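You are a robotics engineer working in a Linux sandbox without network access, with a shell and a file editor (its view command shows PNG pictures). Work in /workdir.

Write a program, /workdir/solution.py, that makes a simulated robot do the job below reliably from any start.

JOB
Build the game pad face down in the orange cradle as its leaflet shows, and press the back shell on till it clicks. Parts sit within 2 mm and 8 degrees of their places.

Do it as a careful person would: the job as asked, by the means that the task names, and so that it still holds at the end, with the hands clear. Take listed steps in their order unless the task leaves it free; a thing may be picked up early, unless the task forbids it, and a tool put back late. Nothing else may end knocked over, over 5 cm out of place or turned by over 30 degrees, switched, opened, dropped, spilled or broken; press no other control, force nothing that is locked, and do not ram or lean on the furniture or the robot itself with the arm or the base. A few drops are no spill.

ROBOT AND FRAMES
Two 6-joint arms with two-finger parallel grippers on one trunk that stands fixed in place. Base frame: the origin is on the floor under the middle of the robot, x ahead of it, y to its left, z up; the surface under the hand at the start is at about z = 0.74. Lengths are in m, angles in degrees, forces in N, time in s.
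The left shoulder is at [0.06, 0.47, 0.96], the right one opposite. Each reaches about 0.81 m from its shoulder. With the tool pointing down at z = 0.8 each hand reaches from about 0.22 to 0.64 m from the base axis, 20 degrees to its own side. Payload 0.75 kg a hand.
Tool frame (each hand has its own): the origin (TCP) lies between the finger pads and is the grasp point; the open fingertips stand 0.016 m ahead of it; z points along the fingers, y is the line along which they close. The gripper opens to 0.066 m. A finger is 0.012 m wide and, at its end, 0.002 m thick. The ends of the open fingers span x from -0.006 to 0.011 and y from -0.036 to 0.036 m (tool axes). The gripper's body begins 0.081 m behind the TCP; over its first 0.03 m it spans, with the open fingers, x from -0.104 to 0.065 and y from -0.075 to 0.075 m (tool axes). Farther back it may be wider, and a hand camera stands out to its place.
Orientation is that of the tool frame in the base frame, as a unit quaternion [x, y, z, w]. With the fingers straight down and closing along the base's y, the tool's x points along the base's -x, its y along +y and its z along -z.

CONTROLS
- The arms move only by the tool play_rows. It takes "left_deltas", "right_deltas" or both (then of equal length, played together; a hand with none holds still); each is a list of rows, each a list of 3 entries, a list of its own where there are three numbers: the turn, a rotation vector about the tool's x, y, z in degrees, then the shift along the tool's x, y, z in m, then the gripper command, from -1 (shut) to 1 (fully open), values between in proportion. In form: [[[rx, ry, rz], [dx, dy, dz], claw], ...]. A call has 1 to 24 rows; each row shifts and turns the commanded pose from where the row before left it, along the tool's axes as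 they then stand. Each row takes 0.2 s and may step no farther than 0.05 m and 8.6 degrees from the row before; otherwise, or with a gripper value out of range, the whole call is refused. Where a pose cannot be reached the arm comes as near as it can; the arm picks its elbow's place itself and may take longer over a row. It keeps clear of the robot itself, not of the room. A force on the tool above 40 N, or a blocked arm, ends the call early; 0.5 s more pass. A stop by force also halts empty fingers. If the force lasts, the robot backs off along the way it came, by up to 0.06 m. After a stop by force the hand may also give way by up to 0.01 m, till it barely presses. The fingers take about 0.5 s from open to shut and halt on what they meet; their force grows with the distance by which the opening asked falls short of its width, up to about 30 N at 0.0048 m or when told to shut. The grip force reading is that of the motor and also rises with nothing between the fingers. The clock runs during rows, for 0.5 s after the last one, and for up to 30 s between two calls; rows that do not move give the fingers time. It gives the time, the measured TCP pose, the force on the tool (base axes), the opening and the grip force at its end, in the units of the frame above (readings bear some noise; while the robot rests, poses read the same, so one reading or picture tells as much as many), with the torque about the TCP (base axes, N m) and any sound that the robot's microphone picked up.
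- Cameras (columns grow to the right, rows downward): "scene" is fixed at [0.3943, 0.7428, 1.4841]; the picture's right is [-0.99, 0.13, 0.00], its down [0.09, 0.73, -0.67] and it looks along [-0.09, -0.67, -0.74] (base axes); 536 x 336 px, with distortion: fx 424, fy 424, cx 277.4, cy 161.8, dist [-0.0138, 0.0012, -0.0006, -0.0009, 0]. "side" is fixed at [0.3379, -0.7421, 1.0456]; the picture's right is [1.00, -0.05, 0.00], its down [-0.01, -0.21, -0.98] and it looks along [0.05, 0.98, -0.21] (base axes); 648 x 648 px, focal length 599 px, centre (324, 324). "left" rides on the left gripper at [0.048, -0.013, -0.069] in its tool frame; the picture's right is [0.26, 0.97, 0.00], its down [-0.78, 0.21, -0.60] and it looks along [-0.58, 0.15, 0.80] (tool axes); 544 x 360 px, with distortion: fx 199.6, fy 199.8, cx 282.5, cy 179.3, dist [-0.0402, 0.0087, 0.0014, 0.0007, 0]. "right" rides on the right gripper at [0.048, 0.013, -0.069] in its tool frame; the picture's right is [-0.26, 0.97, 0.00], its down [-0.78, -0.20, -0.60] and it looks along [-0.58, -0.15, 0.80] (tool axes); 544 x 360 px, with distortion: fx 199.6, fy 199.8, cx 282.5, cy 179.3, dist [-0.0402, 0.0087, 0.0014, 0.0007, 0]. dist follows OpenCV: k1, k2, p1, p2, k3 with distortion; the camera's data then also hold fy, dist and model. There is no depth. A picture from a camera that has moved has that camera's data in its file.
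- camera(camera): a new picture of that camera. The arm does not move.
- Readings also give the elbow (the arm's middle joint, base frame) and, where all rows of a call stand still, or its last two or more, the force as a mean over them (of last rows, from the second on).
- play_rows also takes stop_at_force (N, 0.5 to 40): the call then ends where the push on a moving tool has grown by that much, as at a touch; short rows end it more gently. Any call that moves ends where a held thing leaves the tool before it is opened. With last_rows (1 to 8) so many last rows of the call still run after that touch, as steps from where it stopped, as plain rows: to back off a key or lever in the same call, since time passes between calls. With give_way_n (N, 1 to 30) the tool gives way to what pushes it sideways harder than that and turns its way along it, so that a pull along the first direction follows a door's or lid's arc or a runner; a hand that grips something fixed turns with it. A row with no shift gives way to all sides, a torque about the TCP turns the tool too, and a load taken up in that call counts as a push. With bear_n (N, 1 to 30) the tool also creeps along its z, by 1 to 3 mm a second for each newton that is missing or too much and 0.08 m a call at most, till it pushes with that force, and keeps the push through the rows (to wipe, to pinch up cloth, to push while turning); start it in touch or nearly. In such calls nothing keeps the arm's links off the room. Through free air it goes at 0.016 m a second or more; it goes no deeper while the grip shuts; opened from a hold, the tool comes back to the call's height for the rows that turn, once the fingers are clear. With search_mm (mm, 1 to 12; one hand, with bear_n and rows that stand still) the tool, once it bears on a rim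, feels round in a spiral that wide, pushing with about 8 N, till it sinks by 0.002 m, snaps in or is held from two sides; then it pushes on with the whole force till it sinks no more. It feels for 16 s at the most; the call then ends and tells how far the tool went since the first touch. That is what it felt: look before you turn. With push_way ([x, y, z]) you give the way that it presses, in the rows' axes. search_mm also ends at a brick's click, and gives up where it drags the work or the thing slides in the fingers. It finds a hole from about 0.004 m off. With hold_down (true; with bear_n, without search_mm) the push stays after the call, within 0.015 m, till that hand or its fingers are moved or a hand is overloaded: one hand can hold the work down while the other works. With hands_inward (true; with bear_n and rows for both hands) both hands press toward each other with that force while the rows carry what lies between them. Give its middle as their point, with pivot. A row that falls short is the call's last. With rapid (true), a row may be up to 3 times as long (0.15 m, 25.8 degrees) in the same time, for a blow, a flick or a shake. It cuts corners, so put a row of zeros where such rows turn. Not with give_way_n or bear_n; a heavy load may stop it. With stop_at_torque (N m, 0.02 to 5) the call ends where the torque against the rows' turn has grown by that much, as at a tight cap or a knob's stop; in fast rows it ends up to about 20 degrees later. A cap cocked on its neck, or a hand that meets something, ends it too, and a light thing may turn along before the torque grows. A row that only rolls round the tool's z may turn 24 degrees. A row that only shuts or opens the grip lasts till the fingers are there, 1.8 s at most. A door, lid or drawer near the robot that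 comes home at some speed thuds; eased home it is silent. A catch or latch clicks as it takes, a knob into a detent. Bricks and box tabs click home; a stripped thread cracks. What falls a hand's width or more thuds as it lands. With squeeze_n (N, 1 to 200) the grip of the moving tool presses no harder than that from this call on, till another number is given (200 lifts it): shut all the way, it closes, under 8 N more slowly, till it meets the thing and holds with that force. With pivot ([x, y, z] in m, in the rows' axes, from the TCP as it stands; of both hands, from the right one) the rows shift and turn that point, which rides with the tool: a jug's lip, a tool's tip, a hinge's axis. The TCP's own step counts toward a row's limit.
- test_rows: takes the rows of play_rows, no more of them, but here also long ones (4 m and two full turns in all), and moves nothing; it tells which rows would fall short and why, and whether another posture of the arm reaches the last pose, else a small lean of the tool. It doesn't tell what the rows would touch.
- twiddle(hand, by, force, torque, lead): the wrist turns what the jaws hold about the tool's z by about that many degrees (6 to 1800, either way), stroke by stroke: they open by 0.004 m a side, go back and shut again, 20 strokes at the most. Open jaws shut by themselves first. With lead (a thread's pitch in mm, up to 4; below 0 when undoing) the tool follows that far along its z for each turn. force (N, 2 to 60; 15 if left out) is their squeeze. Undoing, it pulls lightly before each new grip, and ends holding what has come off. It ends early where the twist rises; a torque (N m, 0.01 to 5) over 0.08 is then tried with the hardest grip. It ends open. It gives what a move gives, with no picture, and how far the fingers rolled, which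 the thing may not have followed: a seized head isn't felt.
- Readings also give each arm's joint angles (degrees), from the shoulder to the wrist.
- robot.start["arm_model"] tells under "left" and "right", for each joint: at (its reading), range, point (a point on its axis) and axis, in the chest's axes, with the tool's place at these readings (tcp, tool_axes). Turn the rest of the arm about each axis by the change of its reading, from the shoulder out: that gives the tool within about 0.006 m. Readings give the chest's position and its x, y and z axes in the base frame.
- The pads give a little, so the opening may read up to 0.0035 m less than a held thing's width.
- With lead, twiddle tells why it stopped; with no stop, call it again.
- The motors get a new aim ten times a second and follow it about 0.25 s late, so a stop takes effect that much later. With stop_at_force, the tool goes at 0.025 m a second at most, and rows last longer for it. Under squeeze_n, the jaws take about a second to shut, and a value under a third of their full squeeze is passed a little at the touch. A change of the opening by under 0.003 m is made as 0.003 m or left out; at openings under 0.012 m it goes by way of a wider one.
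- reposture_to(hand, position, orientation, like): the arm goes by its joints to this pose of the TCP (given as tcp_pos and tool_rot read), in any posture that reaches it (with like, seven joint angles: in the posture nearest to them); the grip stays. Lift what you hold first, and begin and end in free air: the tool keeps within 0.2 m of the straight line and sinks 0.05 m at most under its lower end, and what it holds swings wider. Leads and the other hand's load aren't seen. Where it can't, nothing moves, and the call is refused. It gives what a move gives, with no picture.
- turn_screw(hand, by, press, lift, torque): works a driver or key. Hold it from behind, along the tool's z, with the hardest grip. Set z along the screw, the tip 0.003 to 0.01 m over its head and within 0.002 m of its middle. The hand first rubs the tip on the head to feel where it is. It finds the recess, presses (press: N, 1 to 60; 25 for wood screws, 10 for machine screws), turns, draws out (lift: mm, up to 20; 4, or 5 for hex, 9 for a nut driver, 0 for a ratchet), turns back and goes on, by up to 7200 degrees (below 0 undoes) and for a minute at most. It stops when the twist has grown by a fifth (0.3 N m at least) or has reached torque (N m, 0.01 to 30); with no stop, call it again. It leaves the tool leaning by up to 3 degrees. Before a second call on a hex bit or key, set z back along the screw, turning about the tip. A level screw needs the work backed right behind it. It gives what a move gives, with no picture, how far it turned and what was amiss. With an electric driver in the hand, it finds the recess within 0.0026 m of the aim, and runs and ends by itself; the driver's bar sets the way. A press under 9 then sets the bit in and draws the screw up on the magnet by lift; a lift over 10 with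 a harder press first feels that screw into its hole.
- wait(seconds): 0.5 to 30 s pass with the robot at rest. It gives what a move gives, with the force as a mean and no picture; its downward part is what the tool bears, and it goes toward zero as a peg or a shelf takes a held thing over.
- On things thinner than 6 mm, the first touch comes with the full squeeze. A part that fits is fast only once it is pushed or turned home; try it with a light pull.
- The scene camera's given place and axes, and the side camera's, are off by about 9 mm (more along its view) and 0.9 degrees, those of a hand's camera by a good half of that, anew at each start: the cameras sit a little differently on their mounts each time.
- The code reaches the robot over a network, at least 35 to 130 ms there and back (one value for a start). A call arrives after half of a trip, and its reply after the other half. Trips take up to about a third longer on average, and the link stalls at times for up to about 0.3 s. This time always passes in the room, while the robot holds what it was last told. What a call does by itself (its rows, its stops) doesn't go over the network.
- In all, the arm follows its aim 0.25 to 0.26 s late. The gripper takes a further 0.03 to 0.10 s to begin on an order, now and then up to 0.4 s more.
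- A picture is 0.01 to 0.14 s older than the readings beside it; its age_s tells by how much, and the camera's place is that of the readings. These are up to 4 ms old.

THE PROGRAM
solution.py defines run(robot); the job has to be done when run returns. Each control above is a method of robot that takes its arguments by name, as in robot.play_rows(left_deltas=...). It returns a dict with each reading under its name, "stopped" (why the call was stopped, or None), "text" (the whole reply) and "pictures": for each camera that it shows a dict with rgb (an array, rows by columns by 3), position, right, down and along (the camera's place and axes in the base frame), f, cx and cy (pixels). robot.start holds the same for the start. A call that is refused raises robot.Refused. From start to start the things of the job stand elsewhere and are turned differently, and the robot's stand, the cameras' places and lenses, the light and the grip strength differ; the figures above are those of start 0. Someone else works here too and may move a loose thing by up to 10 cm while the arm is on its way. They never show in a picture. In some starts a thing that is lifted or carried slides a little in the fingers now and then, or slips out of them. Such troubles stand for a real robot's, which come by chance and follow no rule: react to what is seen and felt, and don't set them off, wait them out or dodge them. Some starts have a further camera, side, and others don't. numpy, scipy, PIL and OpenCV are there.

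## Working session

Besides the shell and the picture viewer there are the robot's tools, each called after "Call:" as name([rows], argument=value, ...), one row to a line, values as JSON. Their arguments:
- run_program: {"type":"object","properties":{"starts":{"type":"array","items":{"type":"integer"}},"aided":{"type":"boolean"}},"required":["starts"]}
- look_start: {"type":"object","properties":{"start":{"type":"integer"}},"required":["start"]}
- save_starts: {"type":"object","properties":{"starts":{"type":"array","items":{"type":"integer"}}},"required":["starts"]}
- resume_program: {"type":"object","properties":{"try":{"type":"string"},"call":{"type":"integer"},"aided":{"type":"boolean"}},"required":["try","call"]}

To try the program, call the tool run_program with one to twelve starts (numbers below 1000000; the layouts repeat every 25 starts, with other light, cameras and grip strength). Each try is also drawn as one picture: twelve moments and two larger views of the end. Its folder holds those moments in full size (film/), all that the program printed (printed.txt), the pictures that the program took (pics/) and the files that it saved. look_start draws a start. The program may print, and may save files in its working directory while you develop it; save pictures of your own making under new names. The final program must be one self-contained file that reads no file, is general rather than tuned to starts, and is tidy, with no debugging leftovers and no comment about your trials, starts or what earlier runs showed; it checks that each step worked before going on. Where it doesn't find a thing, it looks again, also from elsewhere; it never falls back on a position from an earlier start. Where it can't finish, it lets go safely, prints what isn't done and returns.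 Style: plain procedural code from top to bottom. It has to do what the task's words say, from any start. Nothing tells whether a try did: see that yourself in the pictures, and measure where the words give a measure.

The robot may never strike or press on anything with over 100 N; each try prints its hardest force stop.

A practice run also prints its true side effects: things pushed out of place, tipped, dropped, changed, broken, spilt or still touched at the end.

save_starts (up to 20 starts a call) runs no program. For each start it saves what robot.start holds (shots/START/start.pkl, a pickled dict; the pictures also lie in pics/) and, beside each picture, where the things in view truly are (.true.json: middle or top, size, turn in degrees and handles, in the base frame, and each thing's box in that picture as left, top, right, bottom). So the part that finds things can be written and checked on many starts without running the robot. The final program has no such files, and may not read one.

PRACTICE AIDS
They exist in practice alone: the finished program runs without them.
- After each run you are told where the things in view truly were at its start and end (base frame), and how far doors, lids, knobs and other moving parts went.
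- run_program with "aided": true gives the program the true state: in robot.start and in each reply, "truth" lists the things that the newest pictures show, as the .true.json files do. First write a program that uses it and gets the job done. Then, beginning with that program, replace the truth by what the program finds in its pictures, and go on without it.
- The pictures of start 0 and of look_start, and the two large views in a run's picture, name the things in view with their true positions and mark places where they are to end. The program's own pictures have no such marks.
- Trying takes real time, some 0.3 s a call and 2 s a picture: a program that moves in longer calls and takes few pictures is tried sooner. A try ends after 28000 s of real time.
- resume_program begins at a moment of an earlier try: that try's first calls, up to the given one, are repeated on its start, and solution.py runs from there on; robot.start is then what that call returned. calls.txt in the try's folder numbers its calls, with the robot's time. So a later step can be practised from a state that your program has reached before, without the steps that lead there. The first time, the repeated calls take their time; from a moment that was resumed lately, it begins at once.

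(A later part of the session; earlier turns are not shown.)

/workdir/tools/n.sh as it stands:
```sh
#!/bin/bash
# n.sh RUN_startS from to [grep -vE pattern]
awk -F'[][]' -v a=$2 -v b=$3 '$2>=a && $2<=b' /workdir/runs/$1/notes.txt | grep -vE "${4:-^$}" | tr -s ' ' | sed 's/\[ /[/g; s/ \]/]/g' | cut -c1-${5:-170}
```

Call:
run_program(starts=[300,302,303,304,308,316,317,318,320,321,322,323], aided=true)

```text
start 300: the program ran to its end; ended at 496 s after 362 calls; force stops 0; side effects: none; picture: runs/027_start300/film.png
truly, at the start (base frame, m): front shell middle [0.373, 0.131, 0.752], turned -89.0 degrees; direction key middle [0.48, 0.376, 0.747], turned 54.0 degrees; pad button middle [0.243, 0.045, 0.747], turned 41.0 degrees; pad button middle [0.535, 0.14, 0.747], turned -109.0 degrees; pad button middle [0.576, -0.074, 0.747], turned 21.0 degrees; pad button middle [0.291, -0.179, 0.747], turned 47.0 degrees; menu key middle [0.542, -0.031, 0.747], turned 83.0 degrees; menu key middle [0.336, 0.267, 0.747], turned 60.0 degrees; direction contact pad middle [0.382, 0.313, 0.742], turned -91.0 degrees; button contact pad middle [0.254, 0.179, 0.748], turned -77.0 degrees; menu contact pad middle [0.304, 0.068, 0.742], turned -69.0 degrees; pad circuit board middle [0.275, -0.066, 0.753], turned -83.0 degrees; back shell middle [0.375, -0.085, 0.748], turned -76.0 degrees; clock oscillator middle [0.415, -0.275, 0.751], turned -90.0 degrees; program chip middle [0.47, -0.275, 0.749], turned -90.0 degrees; relay middle [0.415, -0.34, 0.758], turned -90.0 degrees
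truly, at the end (base frame, m): front shell middle [0.463, 0.036, 0.763], turned -90.0 degrees; direction key middle [0.463, -0.01, 0.755], turned -90.0 degrees; pad button middle [0.473, 0.091, 0.755], turned -170.0 degrees; pad button middle [0.473, 0.07, 0.755], turned -114.0 degrees; pad button middle [0.452, 0.091, 0.755], turned 50.0 degrees; pad button middle [0.452, 0.07, 0.755], turned -94.0 degrees; menu key middle [0.451, 0.045, 0.755], turned 90.0 degrees; menu key middle [0.451, 0.026, 0.755], turned 90.0 degrees; direction contact pad middle [0.463, -0.009, 0.765], turned 90.0 degrees; button contact pad middle [0.463, 0.081, 0.765], turned 90.0 degrees; menu contact pad middle [0.458, 0.035, 0.765], turned -90.0 degrees; pad circuit board middle [0.463, 0.035, 0.772], turned -90.0 degrees; back shell middle [0.463, 0.036, 0.774], turned -90.0 degrees; memory module middle [0.36, -0.435, 0.757], turned -90.0 degrees; memory module middle [0.415, -0.435, 0.757], turned -90.0 degrees; relay middle [0.415, -0.34, 0.758], turned -90.0 degrees
The game pad is built and its back shell has clicked home.

start 302: the program ran to its end; ended at 571 s after 394 calls; force stops 0; side effects: none; picture: runs/027_start302/film.png
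truly, at the start (base frame, m): front shell middle [0.391, 0.059, 0.752], turned -91.0 degrees; direction key middle [0.294, 0.199, 0.747], turned 86.0 degrees; pad button middle [0.283, -0.276, 0.747], turned -124.0 degrees; pad button middle [0.571, -0.028, 0.747], turned 9.0 degrees; pad button middle [0.332, 0.135, 0.747], turned -47.0 degrees; pad button middle [0.547, 0.04, 0.747], turned 56.0 degrees; menu key middle [0.496, 0.182, 0.747], turned -68.0 degrees; menu key middle [0.367, 0.17, 0.747], turned 17.0 degrees; direction contact pad middle [0.278, 0.1, 0.75], turned -80.0 degrees; button contact pad middle [0.261, 0.032, 0.75], turned -102.0 degrees; menu contact pad middle [0.323, 0.041, 0.742], turned -94.0 degrees; pad circuit board middle [0.278, -0.161, 0.753], turned -95.0 degrees; back shell middle [0.362, -0.204, 0.748], turned -85.0 degrees; clock oscillator middle [0.415, -0.375, 0.751], turned -90.0 degrees; program chip middle [0.47, -0.375, 0.749], turned -90.0 degrees; relay middle [0.415, -0.44, 0.758], turned -90.0 degrees
truly, at the end (base frame, m): front shell middle [0.463, -0.065, 0.763], turned -90.0 degrees; direction key middle [0.463, -0.11, 0.755], turned 90.0 degrees; pad button middle [0.473, -0.01, 0.755], turned 111.0 degrees; pad button middle [0.473, -0.03, 0.755], turned 39.0 degrees; pad button middle [0.453, -0.011, 0.755], turned 41.0 degrees; pad button middle [0.453, -0.03, 0.755], turned 41.0 degrees; menu key middle [0.451, -0.075, 0.755], turned -91.0 degrees; menu key middle [0.452, -0.056, 0.755], turned 90.0 degrees; direction contact pad middle [0.463, -0.11, 0.765], turned -90.0 degrees; button contact pad middle [0.462, -0.02, 0.765], turned 90.0 degrees; menu contact pad middle [0.458, -0.065, 0.765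], turned -90.0 degrees; pad circuit board middle [0.462, -0.065, 0.772], turned -90.0 degrees; back shell middle [0.463, -0.065, 0.774], turned 90.0 degrees; relay middle [0.415, -0.44, 0.758], turned -90.0 degrees; memory module middle [0.36, -0.535, 0.757], turned -90.0 degrees; clock oscillator middle [0.415, -0.375, 0.751], turned -90.0 degrees
The game pad is built and its back shell has clicked home.

start 303: the program ran to its end; ended at 657 s after 458 calls; force stops 0; side effects: none; picture: runs/027_start303/film.png
truly, at the start (base frame, m): front shell middle [0.437, 0.163, 0.752], turned -103.0 degrees; direction key middle [0.592, -0.025, 0.747], turned 121.0 degrees; pad button middle [0.28, 0.04, 0.747], turned 29.0 degrees; pad button middle [0.445, -0.175, 0.747], turned -163.0 degrees; pad button middle [0.612, 0.033, 0.747], turned 21.0 degrees; pad button middle [0.59, 0.114, 0.747], turned -19.0 degrees; menu key middle [0.563, -0.112, 0.747], turned 34.0 degrees; menu key middle [0.536, 0.183, 0.747], turned -168.0 degrees; direction contact pad middle [0.301, 0.25, 0.742], turned -77.0 degrees; button contact pad middle [0.335, 0.178, 0.748], turned -105.0 degrees; menu contact pad middle [0.336, 0.071, 0.748], turned -96.0 degrees; pad circuit board middle [0.311, -0.062, 0.753], turned -88.0 degrees; back shell middle [0.401, -0.061, 0.748], turned -84.0 degrees; clock oscillator middle [0.465, -0.275, 0.751], turned -90.0 degrees; relay middle [0.465, -0.34, 0.758], turned -90.0 degrees; program chip middle [0.52, -0.275, 0.749], turned -90.0 degrees
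truly, at the end (base frame, m): front shell middle [0.513, 0.035, 0.763], turned -90.0 degrees; direction key middle [0.513, -0.01, 0.755], turned 90.0 degrees; pad button middle [0.523, 0.09, 0.755], turned -11.0 degrees; pad button middle [0.523, 0.07, 0.755], turned 32.0 degrees; pad button middle [0.503, 0.091, 0.755], turned -14.0 degrees; pad button middle [0.503, 0.07, 0.755], turned -66.0 degrees; menu key middle [0.502, 0.045, 0.755], turned -90.0 degrees; menu key middle [0.502, 0.026, 0.755], turned 90.0 degrees; direction contact pad middle [0.513, -0.01, 0.765], turned 90.0 degrees; button contact pad middle [0.513, 0.08, 0.765], turned -90.0 degrees; menu contact pad middle [0.508, 0.035, 0.765], turned -90.0 degrees; pad circuit board middle [0.513, 0.036, 0.772], turned -90.0 degrees; back shell middle [0.513, 0.035, 0.774], turned -90.0 degrees; memory module middle [0.41, -0.435, 0.757], turned -90.0 degrees; memory module middle [0.465, -0.435, 0.757], turned -90.0 degrees; relay middle [0.465, -0.34, 0.758], turned -90.0 degrees
The game pad is built and its back shell has clicked home.

start 304: the program ran to its end; ended at 607 s after 418 calls; force stops 0; side effects: none; picture: runs/027_start304/film.png
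truly, at the start (base frame, m): front shell middle [0.443, 0.17, 0.752], turned -94.0 degrees; direction key middle [0.614, -0.145, 0.747], turned 80.0 degrees; pad button middle [0.557, -0.231, 0.747], turned -65.0 degrees; pad button middle [0.605, -0.05, 0.747], turned 147.0 degrees; pad button middle [0.39, -0.282, 0.747], turned -73.0 degrees; pad button middle [0.541, 0.094, 0.747], turned -74.0 degrees; menu key middle [0.279, 0.11, 0.747], turned -136.0 degrees; menu key middle [0.628, 0.13, 0.747], turned 43.0 degrees; direction contact pad middle [0.356, 0.125, 0.746], turned -73.0 degrees; button contact pad middle [0.326, 0.035, 0.75], turned -71.0 degrees; menu contact pad middle [0.418, -0.013, 0.742], turned -66.0 degrees; pad circuit board middle [0.305, -0.166, 0.753], turned -97.0 degrees; back shell middle [0.42, -0.14, 0.748], turned -79.0 degrees; pink cloth middle [0.516, 0.383, 0.759], its own corners [[0.488, 0.344, 0.741], [0.443, 0.415, 0.76], [0.446, 0.357, 0.757], [0.647, 0.319, 0.757]], 23% lying open; clock oscillator middle [0.465, -0.375, 0.751], turned -90.0 degrees; program chip middle [0.52, -0.375, 0.749], turned -90.0 degrees
truly, at the end (base frame, m): front shell middle [0.513, -0.065, 0.763], turned -90.0 degrees; direction key middle [0.513, -0.11, 0.755], turned 90.0 degrees; pad button middle [0.522, -0.01, 0.755], turned -78.0 degrees; pad button middle [0.523, -0.03, 0.755], turned 178.0 degrees; pad button middle [0.503, -0.01, 0.755], turned 87.0 degrees; pad button middle [0.503, -0.03, 0.755], turned -79.0 degrees; menu key middle [0.501, -0.056, 0.755], turned -90.0 degrees; direction contact pad middle [0.513, -0.111, 0.765], turned 90.0 degrees; button contact pad middle [0.512, -0.021, 0.765], turned -90.0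 degrees; menu contact pad middle [0.507, -0.065, 0.765], turned -90.0 degrees; pad circuit board middle [0.513, -0.066, 0.772], turned -90.0 degrees; back shell middle [0.513, -0.065, 0.774], turned -90.0 degrees; memory module middle [0.41, -0.535, 0.757], turned -90.0 degrees; relay middle [0.465, -0.44, 0.758], turned -90.0 degrees; clock oscillator middle [0.465, -0.375, 0.751], turned -90.0 degrees; memory module middle [0.465, -0.535, 0.757], turned -90.0 degrees
The game pad is built and its back shell has clicked home.

start 308: the program ran to its end; ended at 578 s after 415 calls; force stops 0; side effects: none; picture: runs/027_start308/film.png
truly, at the start (base frame, m): front shell middle [0.357, 0.136, 0.752], turned -90.0 degrees; direction key middle [0.225, 0.027, 0.747], turned -83.0 degrees; pad button middle [0.411, -0.103, 0.747], turned -120.0 degrees; pad button middle [0.49, 0.279, 0.747], turned -167.0 degrees; pad button middle [0.433, -0.179, 0.747], turned 5.0 degrees; pad button middle [0.545, -0.111, 0.747], turned -160.0 degrees; menu key middle [0.469, -0.096, 0.747], turned 31.0 degrees; menu key middle [0.505, 0.165, 0.747], turned -179.0 degrees; direction contact pad middle [0.311, 0.294, 0.742], turned -118.0 degrees; button contact pad middle [0.263, 0.14, 0.749], turned -94.0 degrees; menu contact pad middle [0.278, 0.07, 0.749], turned -96.0 degrees; pad circuit board middle [0.281, -0.08, 0.753], turned -91.0 degrees; back shell middle [0.353, -0.065, 0.748], turned -90.0 degrees; clock oscillator middle [0.415, -0.275, 0.751], turned -90.0 degrees; program chip middle [0.47, -0.275, 0.749], turned -90.0 degrees; relay middle [0.415, -0.34, 0.758], turned -90.0 degrees
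truly, at the end (base frame, m): front shell middle [0.463, 0.035, 0.763], turned -90.0 degrees; direction key middle [0.463, -0.01, 0.755], turned 90.0 degrees; pad button middle [0.472, 0.09, 0.755], turned -1.0 degrees; pad button middle [0.472, 0.07, 0.755], turned -127.0 degrees; pad button middle [0.453, 0.091, 0.755], turned -168.0 degrees; pad button middle [0.453, 0.07, 0.755], turned -103.0 degrees; menu key middle [0.452, 0.045, 0.755], turned -90.0 degrees; menu key middle [0.452, 0.026, 0.755], turned -90.0 degrees; direction contact pad middle [0.463, -0.01, 0.765], turned 89.0 degrees; button contact pad middle [0.463, 0.08, 0.765], turned 90.0 degrees; menu contact pad middle [0.458, 0.035, 0.765], turned -90.0 degrees; pad circuit board middle [0.463, 0.035, 0.772], turned -90.0 degrees; back shell middle [0.463, 0.035, 0.774], turned -90.0 degrees; memory module middle [0.36, -0.435, 0.757], turned -90.0 degrees; memory module middle [0.415, -0.435, 0.757], turned -90.0 degrees; relay middle [0.415, -0.34, 0.758], turned -90.0 degrees
The game pad is built and its back shell has clicked home.

start 316: the program ran to its end; ended at 538 s after 408 calls; force stops 2, the hardest at 40 N; side effects: none; picture: runs/027_start316/film.png
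truly, at the start (base frame, m): front shell middle [0.417, 0.173, 0.752], turned 143.0 degrees; direction key middle [0.617, -0.079, 0.747], turned -121.0 degrees; pad button middle [0.591, -0.246, 0.747], turned 166.0 degrees; pad button middle [0.619, -0.162, 0.747], turned -44.0 degrees; pad button middle [0.284, -0.094, 0.747], turned -12.0 degrees; pad button middle [0.446, -0.3, 0.747], turned -87.0 degrees; menu key middle [0.427, -0.075, 0.747], turned -25.0 degrees; menu key middle [0.515, -0.243, 0.747], turned 105.0 degrees; direction contact pad middle [0.411, 0.026, 0.742], turned -101.0 degrees; button contact pad middle [0.331, -0.026, 0.75], turned -95.0 degrees; menu contact pad middle [0.323, -0.095, 0.75], turned -90.0 degrees; pad circuit board middle [0.317, -0.265, 0.753], turned -88.0 degrees; back shell middle [0.393, -0.209, 0.748], turned -90.0 degrees; clock oscillator middle [0.465, -0.425, 0.751], turned -90.0 degrees; program chip middle [0.52, -0.425, 0.749], turned -90.0 degrees; relay middle [0.465, -0.49, 0.758], turned -90.0 degrees
truly, at the end (base frame, m): front shell middle [0.513, -0.115, 0.763], turned -90.0 degrees; direction key middle [0.513, -0.16, 0.755], turned -180.0 degrees; pad button middle [0.522, -0.061, 0.755], turned -84.0 degrees; pad button middle [0.522, -0.08, 0.755], turned -36.0 degrees; pad button middle [0.502, -0.061, 0.755], turned -156.0 degrees; pad button middle [0.502, -0.08, 0.755], turned -173.0 degrees; menu key middle [0.501, -0.106, 0.755], turned -90.0 degrees; menu key middle [0.501, -0.125, 0.755], turned 90.0 degrees; direction contact pad middle [0.513, -0.16, 0.765], turned -90.0 degrees; button contact pad middle [0.513, -0.07, 0.765], turned 90.0 degrees; menu contact pad middle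 [0.508, -0.115, 0.765], turned -90.0 degrees; pad circuit board middle [0.512, -0.115, 0.772], turned -90.0 degrees; back shell middle [0.513, -0.115, 0.774], turned 90.0 degrees; contact cleaner can middle [0.333, 0.565, 0.792], turned -90.0 degrees; clock oscillator middle [0.465, -0.425, 0.751], turned -90.0 degrees; relay middle [0.465, -0.49, 0.758], turned -90.0 degrees
The game pad is built and its back shell has clicked home.

start 317: the program ran to its end; ended at 331 s after 234 calls; force stops 0; side effects: none; picture: runs/027_start317/film.png
truly, at the start (base frame, m): front shell middle [0.345, 0.008, 0.752], turned 88.0 degrees; direction key middle [0.415, 0.051, 0.747], turned -64.0 degrees; pad button middle [0.554, 0.041, 0.747], turned 30.0 degrees; pad button middle [0.555, 0.004, 0.747], turned 176.0 degrees; pad button middle [0.262, -0.288, 0.747], turned 33.0 degrees; pad button middle [0.57, -0.041, 0.747], turned -125.0 degrees; menu key middle [0.47, 0.153, 0.747], turned 139.0 degrees; menu key middle [0.414, -0.083, 0.747], turned -144.0 degrees; direction contact pad middle [0.363, 0.147, 0.742], turned -88.0 degrees; button contact pad middle [0.271, 0.011, 0.749], turned -90.0 degrees; menu contact pad middle [0.35, -0.128, 0.742], turned -106.0 degrees; pad circuit board middle [0.26, -0.181, 0.753], turned -89.0 degrees; back shell middle [0.406, -0.232, 0.748], turned -150.0 degrees; clock oscillator middle [0.415, -0.375, 0.751], turned -90.0 degrees; program chip middle [0.47, -0.375, 0.749], turned -90.0 degrees; sound chip middle [0.525, -0.4, 0.749], turned -90.0 degrees
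truly, at the end (base frame, m): front shell middle [0.463, -0.064, 0.763], turned -90.0 degrees; direction key middle [0.463, -0.11, 0.755], turned -90.0 degrees; pad button middle [0.473, -0.01, 0.755], turned -5.0 degrees; pad button middle [0.473, -0.029, 0.755], turned 173.0 degrees; pad button middle [0.262, -0.288, 0.747], turned 33.0 degrees; pad button middle [0.57, -0.041, 0.747], turned -125.0 degrees; menu key middle [0.452, -0.074, 0.755], turned 90.0 degrees; menu key middle [0.452, -0.055, 0.755], turned -90.0 degrees; direction contact pad middle [0.363, 0.147, 0.742], turned -88.0 degrees; button contact pad middle [0.271, 0.011, 0.749], turned -90.0 degrees; menu contact pad middle [0.35, -0.128, 0.742], turned -106.0 degrees; pad circuit board middle [0.26, -0.181, 0.753], turned -89.0 degrees; back shell middle [0.406, -0.232, 0.748], turned -150.0 degrees; relay middle [0.415, -0.44, 0.758], turned -90.0 degrees; memory module middle [0.36, -0.535, 0.757], turned -90.0 degrees; clock oscillator middle [0.415, -0.375, 0.751], turned -90.0 degrees
The game pad is not finished. Not fitted: white button, purple button, menu contact pad, direction contact pad, button contact pad, circuit board, back shell

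start 318: the program ran to its end; ended at 631 s after 424 calls; force stops 0; side effects: none; picture: runs/027_start318/film.png
truly, at the start (base frame, m): front shell middle [0.46, 0.216, 0.752], turned -118.0 degrees; direction key middle [0.583, 0.049, 0.747], turned -19.0 degrees; pad button middle [0.292, 0.0, 0.747], turned -74.0 degrees; pad button middle [0.609, -0.053, 0.747], turned 175.0 degrees; pad button middle [0.463, -0.205, 0.747], turned 166.0 degrees; pad button middle [0.497, -0.177, 0.747], turned 17.0 degrees; menu key middle [0.577, 0.161, 0.747], turned 21.0 degrees; menu key middle [0.52, -0.138, 0.747], turned -74.0 degrees; direction contact pad middle [0.321, 0.145, 0.742], turned -115.0 degrees; button contact pad middle [0.339, 0.061, 0.742], turned -74.0 degrees; menu contact pad middle [0.25, 0.087, 0.747], turned -110.0 degrees; pad circuit board middle [0.279, -0.114, 0.753], turned -101.0 degrees; back shell middle [0.375, -0.11, 0.748], turned -81.0 degrees; clock oscillator middle [0.415, -0.325, 0.751], turned -90.0 degrees; program chip middle [0.47, -0.325, 0.749], turned -90.0 degrees; relay middle [0.415, -0.39, 0.758], turned -90.0 degrees
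truly, at the end (base frame, m): front shell middle [0.463, -0.015, 0.763], turned -90.0 degrees; direction key middle [0.463, -0.06, 0.755], turned -1.0 degrees; pad button middle [0.473, 0.04, 0.755], turned 40.0 degrees; pad button middle [0.472, 0.02, 0.755], turned -12.0 degrees; pad button middle [0.453, 0.04, 0.755], turned 37.0 degrees; pad button middle [0.453, 0.02, 0.755], turned 58.0 degrees; menu key middle [0.452, -0.025, 0.755], turned -89.0 degrees; menu key middle [0.451, -0.006, 0.755], turned -90.0 degrees; direction contact pad middle [0.462, -0.06, 0.765], turned 90.0 degrees; button contact pad middle [0.463, 0.03, 0.765], turned 90.0 degrees; menu contact pad middle [0.458, -0.015, 0.765], turned -90.0 degrees; pad circuit board middle [0.463, -0.015, 0.772], turned -90.0 degrees; back shell middle [0.463, -0.015, 0.774], turned 90.0 degrees; memory module middle [0.36, -0.485, 0.757], turned -90.0 degrees; relay middle [0.415, -0.39, 0.758], turned -90.0 degrees; clock oscillator middle [0.415, -0.325, 0.751], turned -90.0 degrees
The game pad is built and its back shell has clicked home.

start 320: the program ran to its end; ended at 748 s after 513 calls; force stops 0; side effects: none; picture: runs/027_start320/film.png
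truly, at the start (base frame, m): front shell middle [0.405, 0.075, 0.752], turned -82.0 degrees; direction key middle [0.609, -0.013, 0.747], turned 116.0 degrees; pad button middle [0.36, -0.17, 0.747], turned 151.0 degrees; pad button middle [0.588, -0.166, 0.747], turned -76.0 degrees; pad button middle [0.59, 0.146, 0.747], turned 145.0 degrees; pad button middle [0.561, -0.215, 0.747], turned -72.0 degrees; menu key middle [0.61, 0.186, 0.747], turned -107.0 degrees; menu key middle [0.427, 0.274, 0.747], turned -78.0 degrees; direction contact pad middle [0.401, 0.22, 0.742], turned -65.0 degrees; button contact pad middle [0.299, 0.077, 0.748], turned -93.0 degrees; menu contact pad middle [0.33, 0.019, 0.749], turned -99.0 degrees; pad circuit board middle [0.298, -0.14, 0.751], turned -98.0 degrees; back shell middle [0.413, -0.12, 0.748], turned -90.0 degrees; pink cloth middle [0.516, 0.433, 0.759], its own corners [[0.488, 0.394, 0.741], [0.443, 0.465, 0.76], [0.446, 0.407, 0.757], [0.647, 0.369, 0.757]], 23% lying open; clock oscillator middle [0.465, -0.325, 0.751], turned -90.0 degrees
truly, at the end (base frame, m): front shell middle [0.513, -0.015, 0.763], turned -90.0 degrees; direction key middle [0.512, -0.06, 0.755], turned 90.0 degrees; pad button middle [0.522, 0.04, 0.755], turned -92.0 degrees; pad button middle [0.523, 0.02, 0.755], turned -36.0 degrees; pad button middle [0.503, 0.039, 0.755], turned 84.0 degrees; pad button middle [0.503, 0.02, 0.755], turned -20.0 degrees; menu key middle [0.501, -0.006, 0.755], turned -90.0 degrees; menu key middle [0.501, -0.025, 0.755], turned -90.0 degrees; direction contact pad middle [0.512, -0.06, 0.765], turned -90.0 degrees; button contact pad middle [0.512, 0.03, 0.765], turned 90.0 degrees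; menu contact pad middle [0.507, -0.015, 0.765], turned -90.0 degrees; pad circuit board middle [0.512, -0.015, 0.772], turned -90.0 degrees; back shell middle [0.513, -0.015, 0.774], turned 90.0 degrees; memory module middle [0.41, -0.485, 0.757], turned -90.0 degrees; relay middle [0.465, -0.39, 0.758], turned -90.0 degrees; memory module middle [0.465, -0.485, 0.757], turned -90.0 degrees
The game pad is built and its back shell has clicked home.

start 321: the program ran to its end; ended at 573 s after 408 calls; force stops 0; side effects: none; picture: runs/027_start321/film.png
truly, at the start (base frame, m): front shell middle [0.486, 0.17, 0.752], turned -78.0 degrees; direction key middle [0.428, 0.013, 0.747], turned -172.0 degrees; pad button middle [0.602, -0.042, 0.747], turned -136.0 degrees; pad button middle [0.277, -0.065, 0.747], turned 64.0 degrees; pad button middle [0.633, -0.091, 0.747], turned 153.0 degrees; pad button middle [0.277, -0.147, 0.747], turned -44.0 degrees; menu key middle [0.407, -0.048, 0.747], turned -76.0 degrees; menu key middle [0.622, -0.128, 0.747], turned -49.0 degrees; direction contact pad middle [0.36, 0.152, 0.742], turned -68.0 degrees; button contact pad middle [0.33, 0.034, 0.75], turned -127.0 degrees; menu contact pad middle [0.332, -0.044, 0.75], turned -106.0 degrees; pad circuit board middle [0.323, -0.18, 0.753], turned -90.0 degrees; back shell middle [0.423, -0.174, 0.748], turned -68.0 degrees; clock oscillator middle [0.465, -0.375, 0.751], turned -90.0 degrees; program chip middle [0.52, -0.375, 0.749], turned -90.0 degrees; pink cloth middle [0.516, 0.383, 0.759], its own corners [[0.488, 0.344, 0.741], [0.443, 0.415, 0.76], [0.446, 0.357, 0.757], [0.647, 0.319, 0.757]], 23% lying open
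truly, at the end (base frame, m): front shell middle [0.513, -0.065, 0.763], turned -90.0 degrees; direction key middle [0.512, -0.111, 0.755], turned -180.0 degrees; pad button middle [0.523, -0.01, 0.755], turned -86.0 degrees; pad button middle [0.522, -0.031, 0.755], turned -138.0 degrees; pad button middle [0.503, -0.011, 0.755], turned 156.0 degrees; pad button middle [0.503, -0.03, 0.755], turned -109.0 degrees; menu key middle [0.501, -0.056, 0.755], turned -90.0 degrees; menu key middle [0.501, -0.075, 0.755], turned -90.0 degrees; direction contact pad middle [0.512, -0.11, 0.765], turned 90.0 degrees; button contact pad middle [0.513, -0.02, 0.765], turned 91.0 degrees; menu contact pad middle [0.508, -0.066, 0.765], turned -88.0 degrees; pad circuit board middle [0.513, -0.065, 0.772], turned -90.0 degrees; back shell middle [0.513, -0.065, 0.774], turned -90.0 degrees; memory module middle [0.41, -0.535, 0.757], turned -90.0 degrees; relay middle [0.465, -0.44, 0.758], turned -90.0 degrees; contact cleaner can middle [0.333, 0.615, 0.792], turned -90.0 degrees
The game pad is built and its back shell has clicked home.

start 322: the program ran to its end; ended at 579 s after 414 calls; force stops 0; side effects: none; picture: runs/027_start322/film.png
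truly, at the start (base frame, m): front shell middle [0.371, -0.034, 0.752], turned -98.0 degrees; direction key middle [0.464, 0.058, 0.747], turned -103.0 degrees; pad button middle [0.468, -0.273, 0.747], turned -151.0 degrees; pad button middle [0.228, -0.323, 0.747], turned -176.0 degrees; pad button middle [0.535, -0.094, 0.747], turned 85.0 degrees; pad button middle [0.532, -0.322, 0.747], turned -76.0 degrees; menu key middle [0.418, 0.137, 0.747], turned -118.0 degrees; menu key middle [0.46, 0.176, 0.747], turned -10.0 degrees; direction contact pad middle [0.326, 0.108, 0.742], turned -61.0 degrees; button contact pad middle [0.287, -0.002, 0.748], turned -81.0 degrees; menu contact pad middle [0.25, -0.092, 0.746], turned -100.0 degrees; pad circuit board middle [0.248, -0.216, 0.751], turned -85.0 degrees; back shell middle [0.347, -0.247, 0.748], turned -87.0 degrees; clock oscillator middle [0.415, -0.425, 0.751], turned -90.0 degrees; program chip middle [0.47, -0.425, 0.749], turned -90.0 degrees; pink cloth middle [0.466, 0.333, 0.759], its own corners [[0.438, 0.295, 0.741], [0.393, 0.365, 0.76], [0.396, 0.308, 0.757], [0.597, 0.27, 0.757]], 23% lying open
truly, at the end (base frame, m): front shell middle [0.463, -0.115, 0.763], turned -90.0 degrees; direction key middle [0.463, -0.16, 0.755], turned -180.0 degrees; pad button middle [0.473, -0.06, 0.755], turned 150.0 degrees; pad button middle [0.473, -0.08, 0.755], turned 105.0 degrees; pad button middle [0.453, -0.06, 0.755], turned 97.0 degrees; pad button middle [0.453, -0.08, 0.755], turned -35.0 degrees; menu key middle [0.452, -0.106, 0.755], turned -90.0 degrees; menu key middle [0.452, -0.125, 0.755], turned -90.0 degrees; direction contact pad middle [0.463, -0.16, 0.765], turned -90.0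 degrees; button contact pad middle [0.463, -0.07, 0.765], turned -91.0 degrees; menu contact pad middle [0.458, -0.115, 0.765], turned -89.0 degrees; pad circuit board middle [0.462, -0.115, 0.772], turned -90.0 degrees; back shell middle [0.463, -0.115, 0.774], turned -90.0 degrees; contact cleaner can middle [0.283, 0.565, 0.792], turned -90.0 degrees; clock oscillator middle [0.415, -0.425, 0.751], turned -90.0 degrees; relay middle [0.415, -0.49, 0.758], turned -90.0 degrees
The game pad is built and its back shell has clicked home.

start 323: the program ran to its end; ended at 654 s after 467 calls; force stops 0; side effects: none; picture: runs/027_start323/film.png
truly, at the start (base frame, m): front shell middle [0.464, 0.294, 0.752], turned -13.0 degrees; direction key middle [0.302, 0.226, 0.747], turned 103.0 degrees; pad button middle [0.49, -0.217, 0.747], turned -141.0 degrees; pad button middle [0.577, -0.032, 0.747], turned 84.0 degrees; pad button middle [0.516, -0.122, 0.747], turned -94.0 degrees; pad button middle [0.587, 0.107, 0.747], turned 174.0 degrees; menu key middle [0.548, 0.11, 0.747], turned -7.0 degrees; menu key middle [0.348, 0.041, 0.747], turned -114.0 degrees; direction contact pad middle [0.366, 0.201, 0.742], turned -110.0 degrees; button contact pad middle [0.349, 0.093, 0.747], turned -89.0 degrees; menu contact pad middle [0.311, -0.011, 0.748], turned -104.0 degrees; pad circuit board middle [0.314, -0.155, 0.753], turned -93.0 degrees; back shell middle [0.41, -0.045, 0.748], turned -90.0 degrees; pink cloth middle [0.516, 0.433, 0.759], its own corners [[0.488, 0.394, 0.741], [0.443, 0.465, 0.76], [0.446, 0.407, 0.757], [0.647, 0.369, 0.757]], 23% lying open; clock oscillator middle [0.465, -0.325, 0.751], turned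 -90.0 degrees
truly, at the end (base frame, m): front shell middle [0.513, -0.015, 0.763], turned -90.0 degrees; direction key middle [0.512, -0.061, 0.755], turned 0.0 degrees; pad button middle [0.522, 0.04, 0.755], turned 11.0 degrees; pad button middle [0.522, 0.02, 0.755], turned 103.0 degrees; pad button middle [0.503, 0.039, 0.755], turned -105.0 degrees; pad button middle [0.502, 0.02, 0.755], turned 125.0 degrees; menu key middle [0.501, -0.025, 0.755], turned 90.0 degrees; menu key middle [0.501, -0.006, 0.755], turned -91.0 degrees; direction contact pad middle [0.512, -0.061, 0.765], turned -90.0 degrees; button contact pad middle [0.512, 0.029, 0.765], turned -90.0 degrees; menu contact pad middle [0.507, -0.016, 0.765], turned -90.0 degrees; pad circuit board middle [0.512, -0.015, 0.772], turned -90.0 degrees; back shell middle [0.513, -0.015, 0.774], turned -90.0 degrees; memory module middle [0.41, -0.485, 0.757], turned -90.0 degrees; relay middle [0.465, -0.39, 0.758], turned -90.0 degrees; memory module middle [0.465, -0.485, 0.757], turned -90.0 degrees
The game pad is built and its back shell has clicked home.
```

```bash
cd /workdir && python tools/sum.py 027 | cut -c1-420; grep -n "=====" runs/027_start317/notes.txt | tail -2
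```

```text
027_start300 otwp bac@332:cgp(snap)p | [362] real 579.17 cpu 61.92
027_start302 otwp seckey@66:cDcg dir@112:cDcg tea@180:cgr whi@205:cgr menpad@258:cgr bac@362:cgpp(snap)p | [394] real 658.09 cpu 79.42
027_start303 otwp firkey@39:cDcgr seckey@84:<moved89>cgr dir@123:cgr tea@175:cDcg whi@218:<nopick230>cg pur@263:<moved265><reach276><nopick276>cgr dirpad@342:cgr bac@426:cg<no447>p(snap)p | [458] real 733.96 cpu 90.44
027_start304 otwp fro@16:cDcg firkey@56:cDcg ora@145:cgr tea@173:cgr whi@201:<moved203>cg pur@231:cgrr dirpad@291:cDcg bac@388:cgp(snap)p | [418] real 704.14 cpu 82.04
027_start308 otwp firkey@41:cDcg seckey@84:csgr tea@164:cgr whi@189:cDcgrrr menpad@266:csgr dirpad@292:<moved298>cgr butpad@333:csssg bac@384:cgpp(snap)p | [415] real 678.69 cpu 74.09
027_start316 otwp fro@16:cDcgr firkey@60:cgrrr ora@138:cgrrr tea@167:cgrrr dirpad@277:cgr bac@356:cgpppp<force387>ppppp<force397>pp(snap)p | [408] real 697.55 cpu 67.50
027_start317 otwp firkey@42:cgrr seckey@70:cDcg tea@164:cgr | [234] real 402.30 cpu 53.87
027_start318 otwp fro@16:cgr firkey@44:cssg whi@179:cgr menpad@235:cDcg dirpad@282:cDcg butpad@329:cgrrrrr bac@390:cg<no413>p(snap)p | [424] real 740.04 cpu 81.47
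027_start320 otwp fro@16:cgr seckey@68:cDcg dir@114:<moved117>cg ora@147:cDcgr menpad@276:cgrrrrrgrrrrrgrrrrrgrrrrrDc<force357><LOST357> dirpad@367:cDcgr cir@445:cssgrrrrrg bac@480:cgp(snap)p | [513] real 899.08 cpu 92.49
027_start321 otwp fro@16:cDcg firkey@62:cgr ora@138:cgrrr tea@166:cgrrr dirpad@272:cDcg butpad@321:cgrrr bac@376:csg<no397>p(snap)p | [408] real 698.79 cpu 74.25
027_start322 otwp firkey@40:cDcg seckey@82:cDcg tea@178:cgr menpad@277:csgrrrrr cir@359:cgrr bac@385:cgp(snap)p | [414] real 669.78 cpu 77.89
027_start323 otwp fro@16:cDcg seckey@81:cDcg<no129> dir@131:cDcg ora@178:cDcgrr pur@275:cgrrrrr dirpad@338:cDcg butpad@384:csgr bac@436:cgpp(snap)p | [467] real 754.28 cpu 94.23
312:[164] ===== teal button t 230.60
344:[189] ===== white button t 261.60
```

```bash
cd /workdir && tools/n.sh 027_start317 189 234 "nudge|track (front|cradle|first|second|direction|orange|teal|purple|menu|button|circuit|back)" 150 | head -70; grep "white" runs/027_start317/notes.txt | head -20 | cut -c1-150
```

```text
[189] RESULT teal button True [-0. -0.13 0.04 0.01 -0.08 0.2] TRUE [473, -29, 755] y173 t0
[189] ===== white button t 261.60
[225] recognise white button s0.00 q0.01 n0 t0.02 d0.26 [0. 0. 3.58 0.63 -0.33 0.]
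[234] real 402.30 cpu 53.87
[5]   recognise white button s0.39 q0.30 n13 t0.03 d0.34 [-0.02  0.03 -1.25  0.11  0.03  0.25]
[42] RINGS ('orange', 'teal', 'white', 'purple') [[0.07, 1.9, 0.41, 1.08], [2.03, 0.05, 0.42, 0.89], [0.99, 0.63, 0.01, 0.44], [1.4, 0.86, 0.23, 0.04]
[189] ===== white button t 261.60
[225]   recognise white button s0.00 q0.01 n0 t0.02 d0.26 [ 0.    0.    3.58  0.63 -0.33  0.  ]
```

```bash
cd /workdir && tools/n.sh 027_start316 356 408 "nudge" 190 | head -80
```

```text
[356] track front shell s0.95 q0.58 n674 t0.02 d0.16 [-0.3 -0.14 -0.18 -0.07 0.07 -0.01]
[356] track circuit board s0.87 q0.64 n472 t0.00 d0.15 [0.78 -0.6 -0.43 -0.14 0.43 -0.37]
[356] RESULT circuit board True [0.74 -0.55 -0.39 -0.12 0.19 -0.1] TRUE [513, -115, 772] y-90 t0
[356] ===== back shell t 454.30
[356] plan back shell right (0, 0, 9, 0, 58) lean 10 tilt 0 cost 0.49 spot None q [42. 37. 96. -9. 54. -42.]
[358] recognise back shell s0.80 q0.57 n372 t0.02 d0.14 [-0.01 -0.17 -0.08 -4.49 0.03 0.12]
[358] recognise back shell s0.65 q0.45 n346 t0.02 d0.15 [-0.01 -0.1 6.93 -2. -1.1 0.18]
[358] recognise back shell s1.00 q0.74 n453 t0.01 d0.14 [0.07 -0.24 -7.1 -0.75 4.09 0.1]
[358] recognise back shell s1.00 q0.74 n453 t0.01 d0.14 [0.07 -0.24 -7.1 -0.75 4.09 0.1]
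[358] plan back shell right (0, 0, 9, 0, 58) lean 10 tilt 0 cost 0.16 spot None q [42. 37. 96. -9. 54. -41.]
[360] track back shell s1.00 q0.82 n510 t0.01 d0.12 [0.16 -0.14 -0. 0.15 0.16 -0.61]
[363] closed 57.10 of 58.00 force 23.40 [1.1, 1.0, 4.1]
[365] track front shell s0.89 q0.58 n193 t0.03 d0.21 [-0.24 0.1 0.07 -0.23 0.37 0.12]
[365] track back shell s1.00 q0.92 n493 t0.01 d0.10 [-0.07 -0.09 -0.03 0.21 -0.03 -0.22]
[368] track front shell s1.00 q0.86 n197 t0.02 d0.15 [-0.35 -0.08 -0.14 0.08 -0.16 -0.09]
[368] track back shell s0.93 q0.75 n458 t0.01 d0.10 [-0.29 0.05 -0.06 0.42 -0.12 -0.2]
[371] track front shell none
[371] track front shell none
[371] track back shell s0.99 q0.74 n482 t0.01 d0.10 [-0.05 -0.01 0.01 0.03 -0.04 -0.06]
[373] at gate [0.14 0.09 0.07 0.17 0.38 5.58] TRUE [514, -114, 779] y90 t0
[374] lower [0.13 0.1 0.08 -0.03 0.27 1.09] [-1.6, -1.8, 4.0]
[379] track cradle s0.84 q0.36 n351 t0.00 d0.23 [-0.05 0.02 -0.01 0.42 -0.27 0.6]
[379] track back shell s0.86 q0.68 n456 t0.01 d0.21 [0.03 -0.28 0.19 0.28 2.4 1.88]
[379] RESULT back shell True [-0.31 -0.3 0.22 -0.05 0.45 0.29] TRUE [516, -114, 776] y90 t1
[381] track back shell s1.00 q0.84 n250 t0.01 d0.14 [0.44 0.11 -0.24 -0.06 1.45 1.72]
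[383] PRESS 0 12 [-6.6, -7.0, 12.4] [-1.08 1.22 16.44]
[384] PRESS 0 18 [-11.3, -9.0, 19.4] [-1.17 1.56 16.15]
[385] PRESS 0 24 [-13.4, -12.7, 25.4] [-0.91 1.97 15.75]
[386] PRESS 0 30 [-19.3, -16.8, 30.1] [-1.13 2.35 15.55]
[387] TEXT play_rows stopped in row 7 (right hand): the force on the tool passed its limit at 40 N (the readings are from after the stop); the commanded pose is now the measured one
[387] STOP stopped in row 7 (right hand): the force on the tool passed its limit at 40 N (the readings are from after the stop); the commanded pose is now the measured one
[387] PRESS 0 30 [1.7, 1.9, 0.4] [-2.74 4.92 17.33]
[391] track back shell s1.00 q0.71 n301 t0.01 d0.15 [-0.54 0.12 0.02 1.25 -3.19 -0.92]
[393] PRESS -0.04 12 [-5.7, -4.3, 13.2] [-42.35 1.69 16.69]
[394] PRESS -0.04 18 [-10.0, -8.1, 19.2] [-42.67 2.02 16.5]
[395] PRESS -0.04 24 [-14.2, -12.2, 23.5] [-42.89 2.24 16.21]
[396] PRESS -0.04 30 [-18.6, -14.8, 31.8] [-43.42 2.73 16.11]
[397] TEXT play_rows stopped in row 3 (right hand): the force on the tool passed its limit at 40 N (the readings are from after the stop); the commanded pose is now the measured one
[397] STOP stopped in row 3 (right hand): the force on the tool passed its limit at 40 N (the readings are from after the stop); the commanded pose is now the measured one
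[397] PRESS -0.04 30 [-1.8, -1.6, 5.3] [-43.41 2.8 17.41]
[402] track back shell s0.78 q0.51 n275 t0.01 d0.15 [-0.35 -0.12 -0.13 0.64 -1.2 2.94]
[404] PRESS 0.04 12 [-6.9, -4.2, 12.7] [37.88 1.28 14.14]
[405] TEXT play_rows heard: snap
[405] PRESS 0.04 18 [-9.0, -6.0, 19.8] [38.06 1.04 13.24]
[408] real 697.55 cpu 67.50
```

```bash
cd /workdir && tools/n.sh 027_start320 276 367 "nudge" 190 | head -120
```

```text
[276] track front shell s0.97 q0.68 n969 t0.02 d0.17 [-0.1 -0.06 0.11 -0.01 0.01 -0.]
[276] track first menu key s1.00 q0.77 n54 t0.02 d0.16 [-0.06 1.35 0.51 -0.08 0.5 0.18]
[276] track second menu key s1.00 q0.80 n57 t0.03 d0.16 [0.24 -0.27 -0.5 0.15 0.02 0.37]
[276] track direction key s0.97 q0.84 n86 t0.01 d0.18 [-0.69 -0.28 -0.84 0.08 -1.2 1.27]
[276] track orange button s0.98 q0.72 n50 t0.03 d0.18 [3.04 0.23 -0.08 0.44 -0.32 1.53]
[276] track teal button s1.00 q0.83 n52 t0.01 d0.18 [3.65 -0.07 0.31 0.37 0.32 1.16]
[276] track white button s0.98 q0.72 n48 t0.02 d0.17 [3.05 1.97 -0.5 0.24 -0.21 1.24]
[276] track purple button s0.95 q0.64 n54 t0.02 d0.17 [1.5 1.05 1.35 0.03 -0.87 1.26]
[276] REVIEW True []
[276] ===== menu contact pad t 395.10
[276] plan menu contact pad right (0, 0, 1, 180, 26) lean -27 tilt 20 cost 2.17 spot None q [61. 51. 67. 2. 55. -21.]
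[278] recognise menu contact pad s0.86 q0.63 n169 t0.00 d0.14 [3.01 -4.27 0.16 2.97 0.37 1.68]
[278] recognise menu contact pad s0.65 q0.42 n141 t0.00 d0.14 [1.61 -0.93 -6.88 4.75 -0.18 1.65]
[278] recognise menu contact pad s0.53 q0.39 n112 t0.00 d0.14 [-3.47 0.94 0.06 -3.86 0.19 1.96]
[278] recognise menu contact pad s0.60 q0.36 n122 t0.00 d0.14 [1.85 -0.35 -0.4 -0.2 -0.04 -0.05]
[278] recognise menu contact pad s0.86 q0.63 n169 t0.00 d0.14 [3.01 -4.27 0.16 2.97 0.37 1.68]
[278] plan menu contact pad right (0, 0, 1, 180, 26) lean -27 tilt 20 cost 1.93 spot None q [62. 50. 68. -0. 55. -20.]
[281] track menu contact pad s0.64 q0.46 n218 t0.00 d0.12 [0.08 2.77 0.19 1.89 0.13 0.53]
[281] plan menu contact pad right (7, 0, 1, 180, 26) lean -27 tilt 19 cost 2.17 spot None q [61. 48. 73. 0. 51. -21.]
[283] track menu contact pad s0.81 q0.53 n256 t0.01 d0.10 [0.23 -1.59 -0.04 -0.77 -0.08 -0.44]
[286] closed 24.00 of 26.00 force 8.80 [-0.5, -1.8, 0.7]
[288] track front shell s0.93 q0.61 n478 t0.02 d0.22 [0.12 -0.04 -0.11 0.18 -0.41 0.62]
[288] track menu contact pad s0.85 q0.43 n230 t0.01 d0.10 [0.26 -1.45 -0.45 0.28 -0.3 0.78]
[290] track front shell s0.86 q0.56 n795 t0.02 d0.12 [0.12 -0.22 0.15 0.37 0.21 -0.29]
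[290] track menu contact pad s0.89 q0.52 n261 t0.00 d0.10 [-0.53 0.16 -0.3 0.13 -0.01 0.11]
[292] track front shell s0.83 q0.52 n792 t0.02 d0.11 [-0.07 0.17 0.1 -0.13 -0.06 0.26]
[292] track menu contact pad s0.89 q0.49 n248 t0.01 d0.10 [-0.33 -0.05 -0.12 -0.28 0.05 -0.22]
[295] at gate [-0.19 -0.07 0.11 -0.82 -1.51 8.51] TRUE [507, -12, 771] y-90 t1
[296] lower [-0.03 0.1 0.08 -1.2 -0.99 6.33] [-5.9, -4.1, 6.6]
[297] rub [0.12 -0.18 0.38 0.5 -1.69 6.61] [3.5, 2.8, -2.7]
[298] rub [-0.27 -0.06 -0.19 0.65 -3.43 6.64] [6.3, 4.8, -2.3]
[299] rub [0.35 -0.09 0.24 -1.32 -1.49 6.79] [-3.5, -2.4, 0.3]
[300] rub [-0.33 0.01 -0.17 -1.24 -1.41 6.53] [-6.0, -4.6, 3.0]
[301] rub [0.08 -0.1 0.47 -1.79 0.64 6.6] [-5.3, -5.4, 2.5]
[304] track front shell s0.84 q0.48 n770 t0.02 d0.11 [0.1 -0.01 -0.18 -0.29 0.15 -0.06]
[304] track menu contact pad s0.84 q0.47 n240 t0.01 d0.10 [-0.03 -0.29 0.02 -0.23 0.02 -0.19]
[306] at gate [-0.02 0.14 -0.09 0.12 0.32 8.81] TRUE [509, -13, 772] y-87 t1
[307] lower [0.36 0.23 -0.26 -0.88 1.8 6.5] [-2.1, -3.1, 4.0]
[308] rub [-0.01 -0.11 0.33 1.71 -2.03 6.01] [6.3, 4.4, -1.7]
[309] rub [-0.04 0. -0.16 0.83 -0.5 7.8] [-6.1, -4.6, 1.2]
[310] rub [0.12 -0.21 0.46 -0.6 -1.36 6.67] [-2.3, -4.2, 1.9]
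[311] rub [0.13 0.31 -0.2 -1.81 0.98 7.41] [1.0, 1.2, 1.2]
[312] rub [-0.01 -0.2 -0.1 -1.32 0.56 6.45] [-6.4, -4.0, 2.3]
[315] track front shell s0.82 q0.47 n786 t0.02 d0.11 [-0.01 -0.08 -0.22 -0.04 0.03 0.23]
[315] track menu contact pad s0.86 q0.45 n242 t0.01 d0.10 [0.16 0.42 -0.32 -0.42 0.11 -0.14]
[316] at gate [0.05 0.09 0.04 0.02 -0.58 6.88] TRUE [508, -13, 770] y-93 t1
[317] lower [0.62 0.7 0.07 -2.17 1.95 6.23] [-2.8, -1.9, 3.8]
[318] rub [0.11 -0.17 -0.06 1.94 -1.25 5.97] [6.3, 4.9, -1.2]
[319] rub [0.22 0.35 0.42 -0.66 -1.05 6.73] [-1.2, -2.0, 1.7]
[320] rub [0. -0.03 0.13 -1.35 0.07 6.67] [-1.4, -0.4, 1.6]
[321] rub [0.1 0.08 0.19 -1.13 -1.23 6.5] [6.8, 4.0, -1.8]
[322] rub [-0.05 0.06 0.22 -2.84 -0.43 6.29] [-2.3, -0.8, 1.4]
[325] track front shell s0.86 q0.50 n801 t0.02 d0.11 [0.06 -0.01 0.07 -0.29 0.33 -0.07]
[325] track menu contact pad s0.75 q0.44 n210 t0.01 d0.10 [0.39 0.07 0.1 -0.82 0.07 -0.46]
[326] at gate [0.4 -0.01 -0.06 0.09 0.41 8.63] TRUE [509, -13, 772] y-90 t1
[327] lower [0.25 0.34 0.07 -0.16 0.5 5.71] [-7.5, -6.7, 5.0]
[328] rub [0.38 0.17 -0.13 -0.88 0.11 7.96] [4.3, 3.0, -1.8]
[329] rub [-0.18 -0.02 0.35 1.21 -3.15 5.5] [2.6, 3.1, -2.7]
[330] rub [-0.33 -0.03 0.38 -0.56 -2.46 5.3] [-4.5, -5.2, 2.9]
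[331] rub [-0.14 0.06 0.08 -2.2 -0.74 5.28] [-5.9, -4.5, 3.8]
[332] rub [0.16 -0.13 -0.08 -1.75 0.8 5.33] [-4.5, -4.1, 1.8]
[335] track front shell s0.94 q0.70 n1010 t0.02 d0.12 [0. -0.35 -0.44 0.5 -0.31 0.29]
[335] track menu contact pad s0.87 q0.55 n254 t0.01 d0.10 [3.05 0.23 -0.15 -1.01 0.18 -0.1]
[336] put down at 2.12 TRUE [435, 6, 743] y-90 t2
[341] track front shell s0.99 q0.71 n977 t0.02 d0.17 [-0.01 0.01 0.34 -0.49 0.27 -0.1]
[341] track first menu key s1.00 q0.73 n58 t0.02 d0.16 [-0.56 -0.12 -0.74 0.55 0.02 -0.]
[341] track second menu key s1.00 q0.82 n54 t0.03 d0.16 [-0.55 -0.39 -0.47 0.09 0.13 -0.19]
[341] track direction key s1.00 q0.85 n89 t0.01 d0.18 [0.46 -0.12 -0.53 -0.16 -0.59 1.05]
[341] track orange button s1.00 q0.75 n49 t0.03 d0.18 [2.57 1.25 -0.2 0.35 -0.62 1.61]
[341] track teal button s1.00 q0.83 n49 t0.01 d0.18 [3.94 0.26 1.02 -0.09 0.16 0.76]
[341] track white button s1.00 q0.80 n41 t0.02 d0.17 [3.12 1.85 0.61 -0.13 -0.11 1.26]
[341] track purple button s1.00 q0.75 n55 t0.02 d0.17 [1.8 0.9 0.34 0.31 -0.76 1.47]
[341] REVIEW True []
[341] plan menu contact pad right (0, 3, 1, 270, 36) lean 27 tilt 0 cost 2.30 spot None q [60. 56. 63. -30. 50. -103.]
[344] recognise menu contact pad s0.98 q0.81 n426 t0.00 d0.16 [-0.32 0.19 -0.7 -4.56 -0.98 -5.33]
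[344] recognise menu contact pad s0.98 q0.81 n425 t0.00 d0.16 [-0.34 0.17 6.3 -4.43 -1.53 -5.35]
[344] recognise menu contact pad s0.98 q0.80 n420 t0.00 d0.16 [-0.43 16.19 -0.65 -9.28 -0.58 -2.88]
[344] recognise menu contact pad s0.55 q0.48 n253 t0.00 d0.16 [0.06 -0.03 0.05 -0.21 -0.03 0.22]
[344] recognise menu contact pad s0.98 q0.81 n426 t0.00 d0.16 [-0.32 0.19 -0.7 -4.56 -0.98 -5.33]
[344] plan menu contact pad right (0, 3, 1, 270, 36) lean 27 tilt 0 cost 2.01 spot None q [60. 56. 62. -30. 51. -103.]
[347] track menu contact pad s0.97 q0.77 n328 t0.00 d0.13 [0.1 0.08 0.07 -2.7 -0.82 -2.56]
[347] plan menu contact pad right (0, 3, 1, 270, 36) lean 27 tilt 0 cost 2.11 spot None q [60. 57. 62. -30. 52. -103.]
[349] track menu contact pad s1.00 q0.90 n420 t0.00 d0.10 [-0.12 -0.01 -0.11 0.31 -0.19 0.27]
[351] tips over table 1.44 part 0.99 0.41
[352] closed 33.90 of 36.00 force 7.30 [-1.9, -3.5, 6.5]
[354] track front shell s0.99 q0.75 n1081 t0.03 d0.12 [-0.23 -0.19 0.05 -0.26 -0.08 0.09]
[354] track menu contact pad s0.95 q0.82 n352 t0.00 d0.09 [-0.91 0.93 -0.2 0.04 0.41 0.41]
[356] track front shell s0.95 q0.71 n937 t0.02 d0.13 [0.34 0.01 0.01 -0.27 -0.11 0.12]
[356] track menu contact pad s0.92 q0.58 n349 t0.00 d0.09 [1.97 -0.26 -0.16 0. 0.09 0.04]
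[357] TEXT play_rows stopped in row 3 (right hand): the held thing left the tool; the commanded pose is now the measured one
[357] STOP stopped in row 3 (right hand): the held thing left the tool; the commanded pose is now the measured one
[357] LOST menu contact pad TRUE [508, -15, 765] y-90 t1
[364] track front shell s0.95 q0.62 n871 t0.02 d0.15 [0.08 0.12 0.07 0.01 0.31 0.01]
[364] track menu contact pad s0.95 q0.75 n458 t0.00 d0.14 [0.54 0.12 0.24 0.5 -0.04 1.13]
[364] RESULT menu contact pad True [0.41 0.08 0.19 -0.03 0.05 0.5] TRUE [508, -15, 765] y-90 t1
[367] track front shell s0.96 q0.69 n933 t0.02 d0.17 [-0.08 0.12 0.07 -0.41 0.13 -0.12]
[367] track first menu key none
[367] track second menu key none
[367] track direction key s0.96 q0.78 n88 t0.01 d0.18 [-0.13 0.2 -0.31 -0.11 -0.41 0.48]
[367] track orange button s1.00 q0.74 n50 t0.04 d0.18 [2.63 0.21 -0.52 0.35 -0.27 1.17]
[367] track teal button s1.00 q0.84 n48 t0.01 d0.18 [3.02 0.42 -0.27 -0.06 0.08 0.65]
[367] track white button s1.00 q0.77 n55 t0.02 d0.17 [3.84 1.71 1.19 0.29 -0.11 1.63]
[367] track purple button s1.00 q0.70 n53 t0.02 d0.17 [0.61 1.61 0.13 0.07 -1.15 1.69]
[367] track menu contact pad s0.97 q0.75 n252 t0.00 d0.16 [0.71 0.03 -0.09 0.14 -0.38 0.57]
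[367] REVIEW True []
[367] ===== direction contact pad t 529.80
[367] plan direction contact pad left (0, 0, 1, 90, 38) lean 0 tilt 2 cost 6.15 spot (array([0.38, 0.01]), 0) q [-36. 36. 100. 0. 47. -61.]
```

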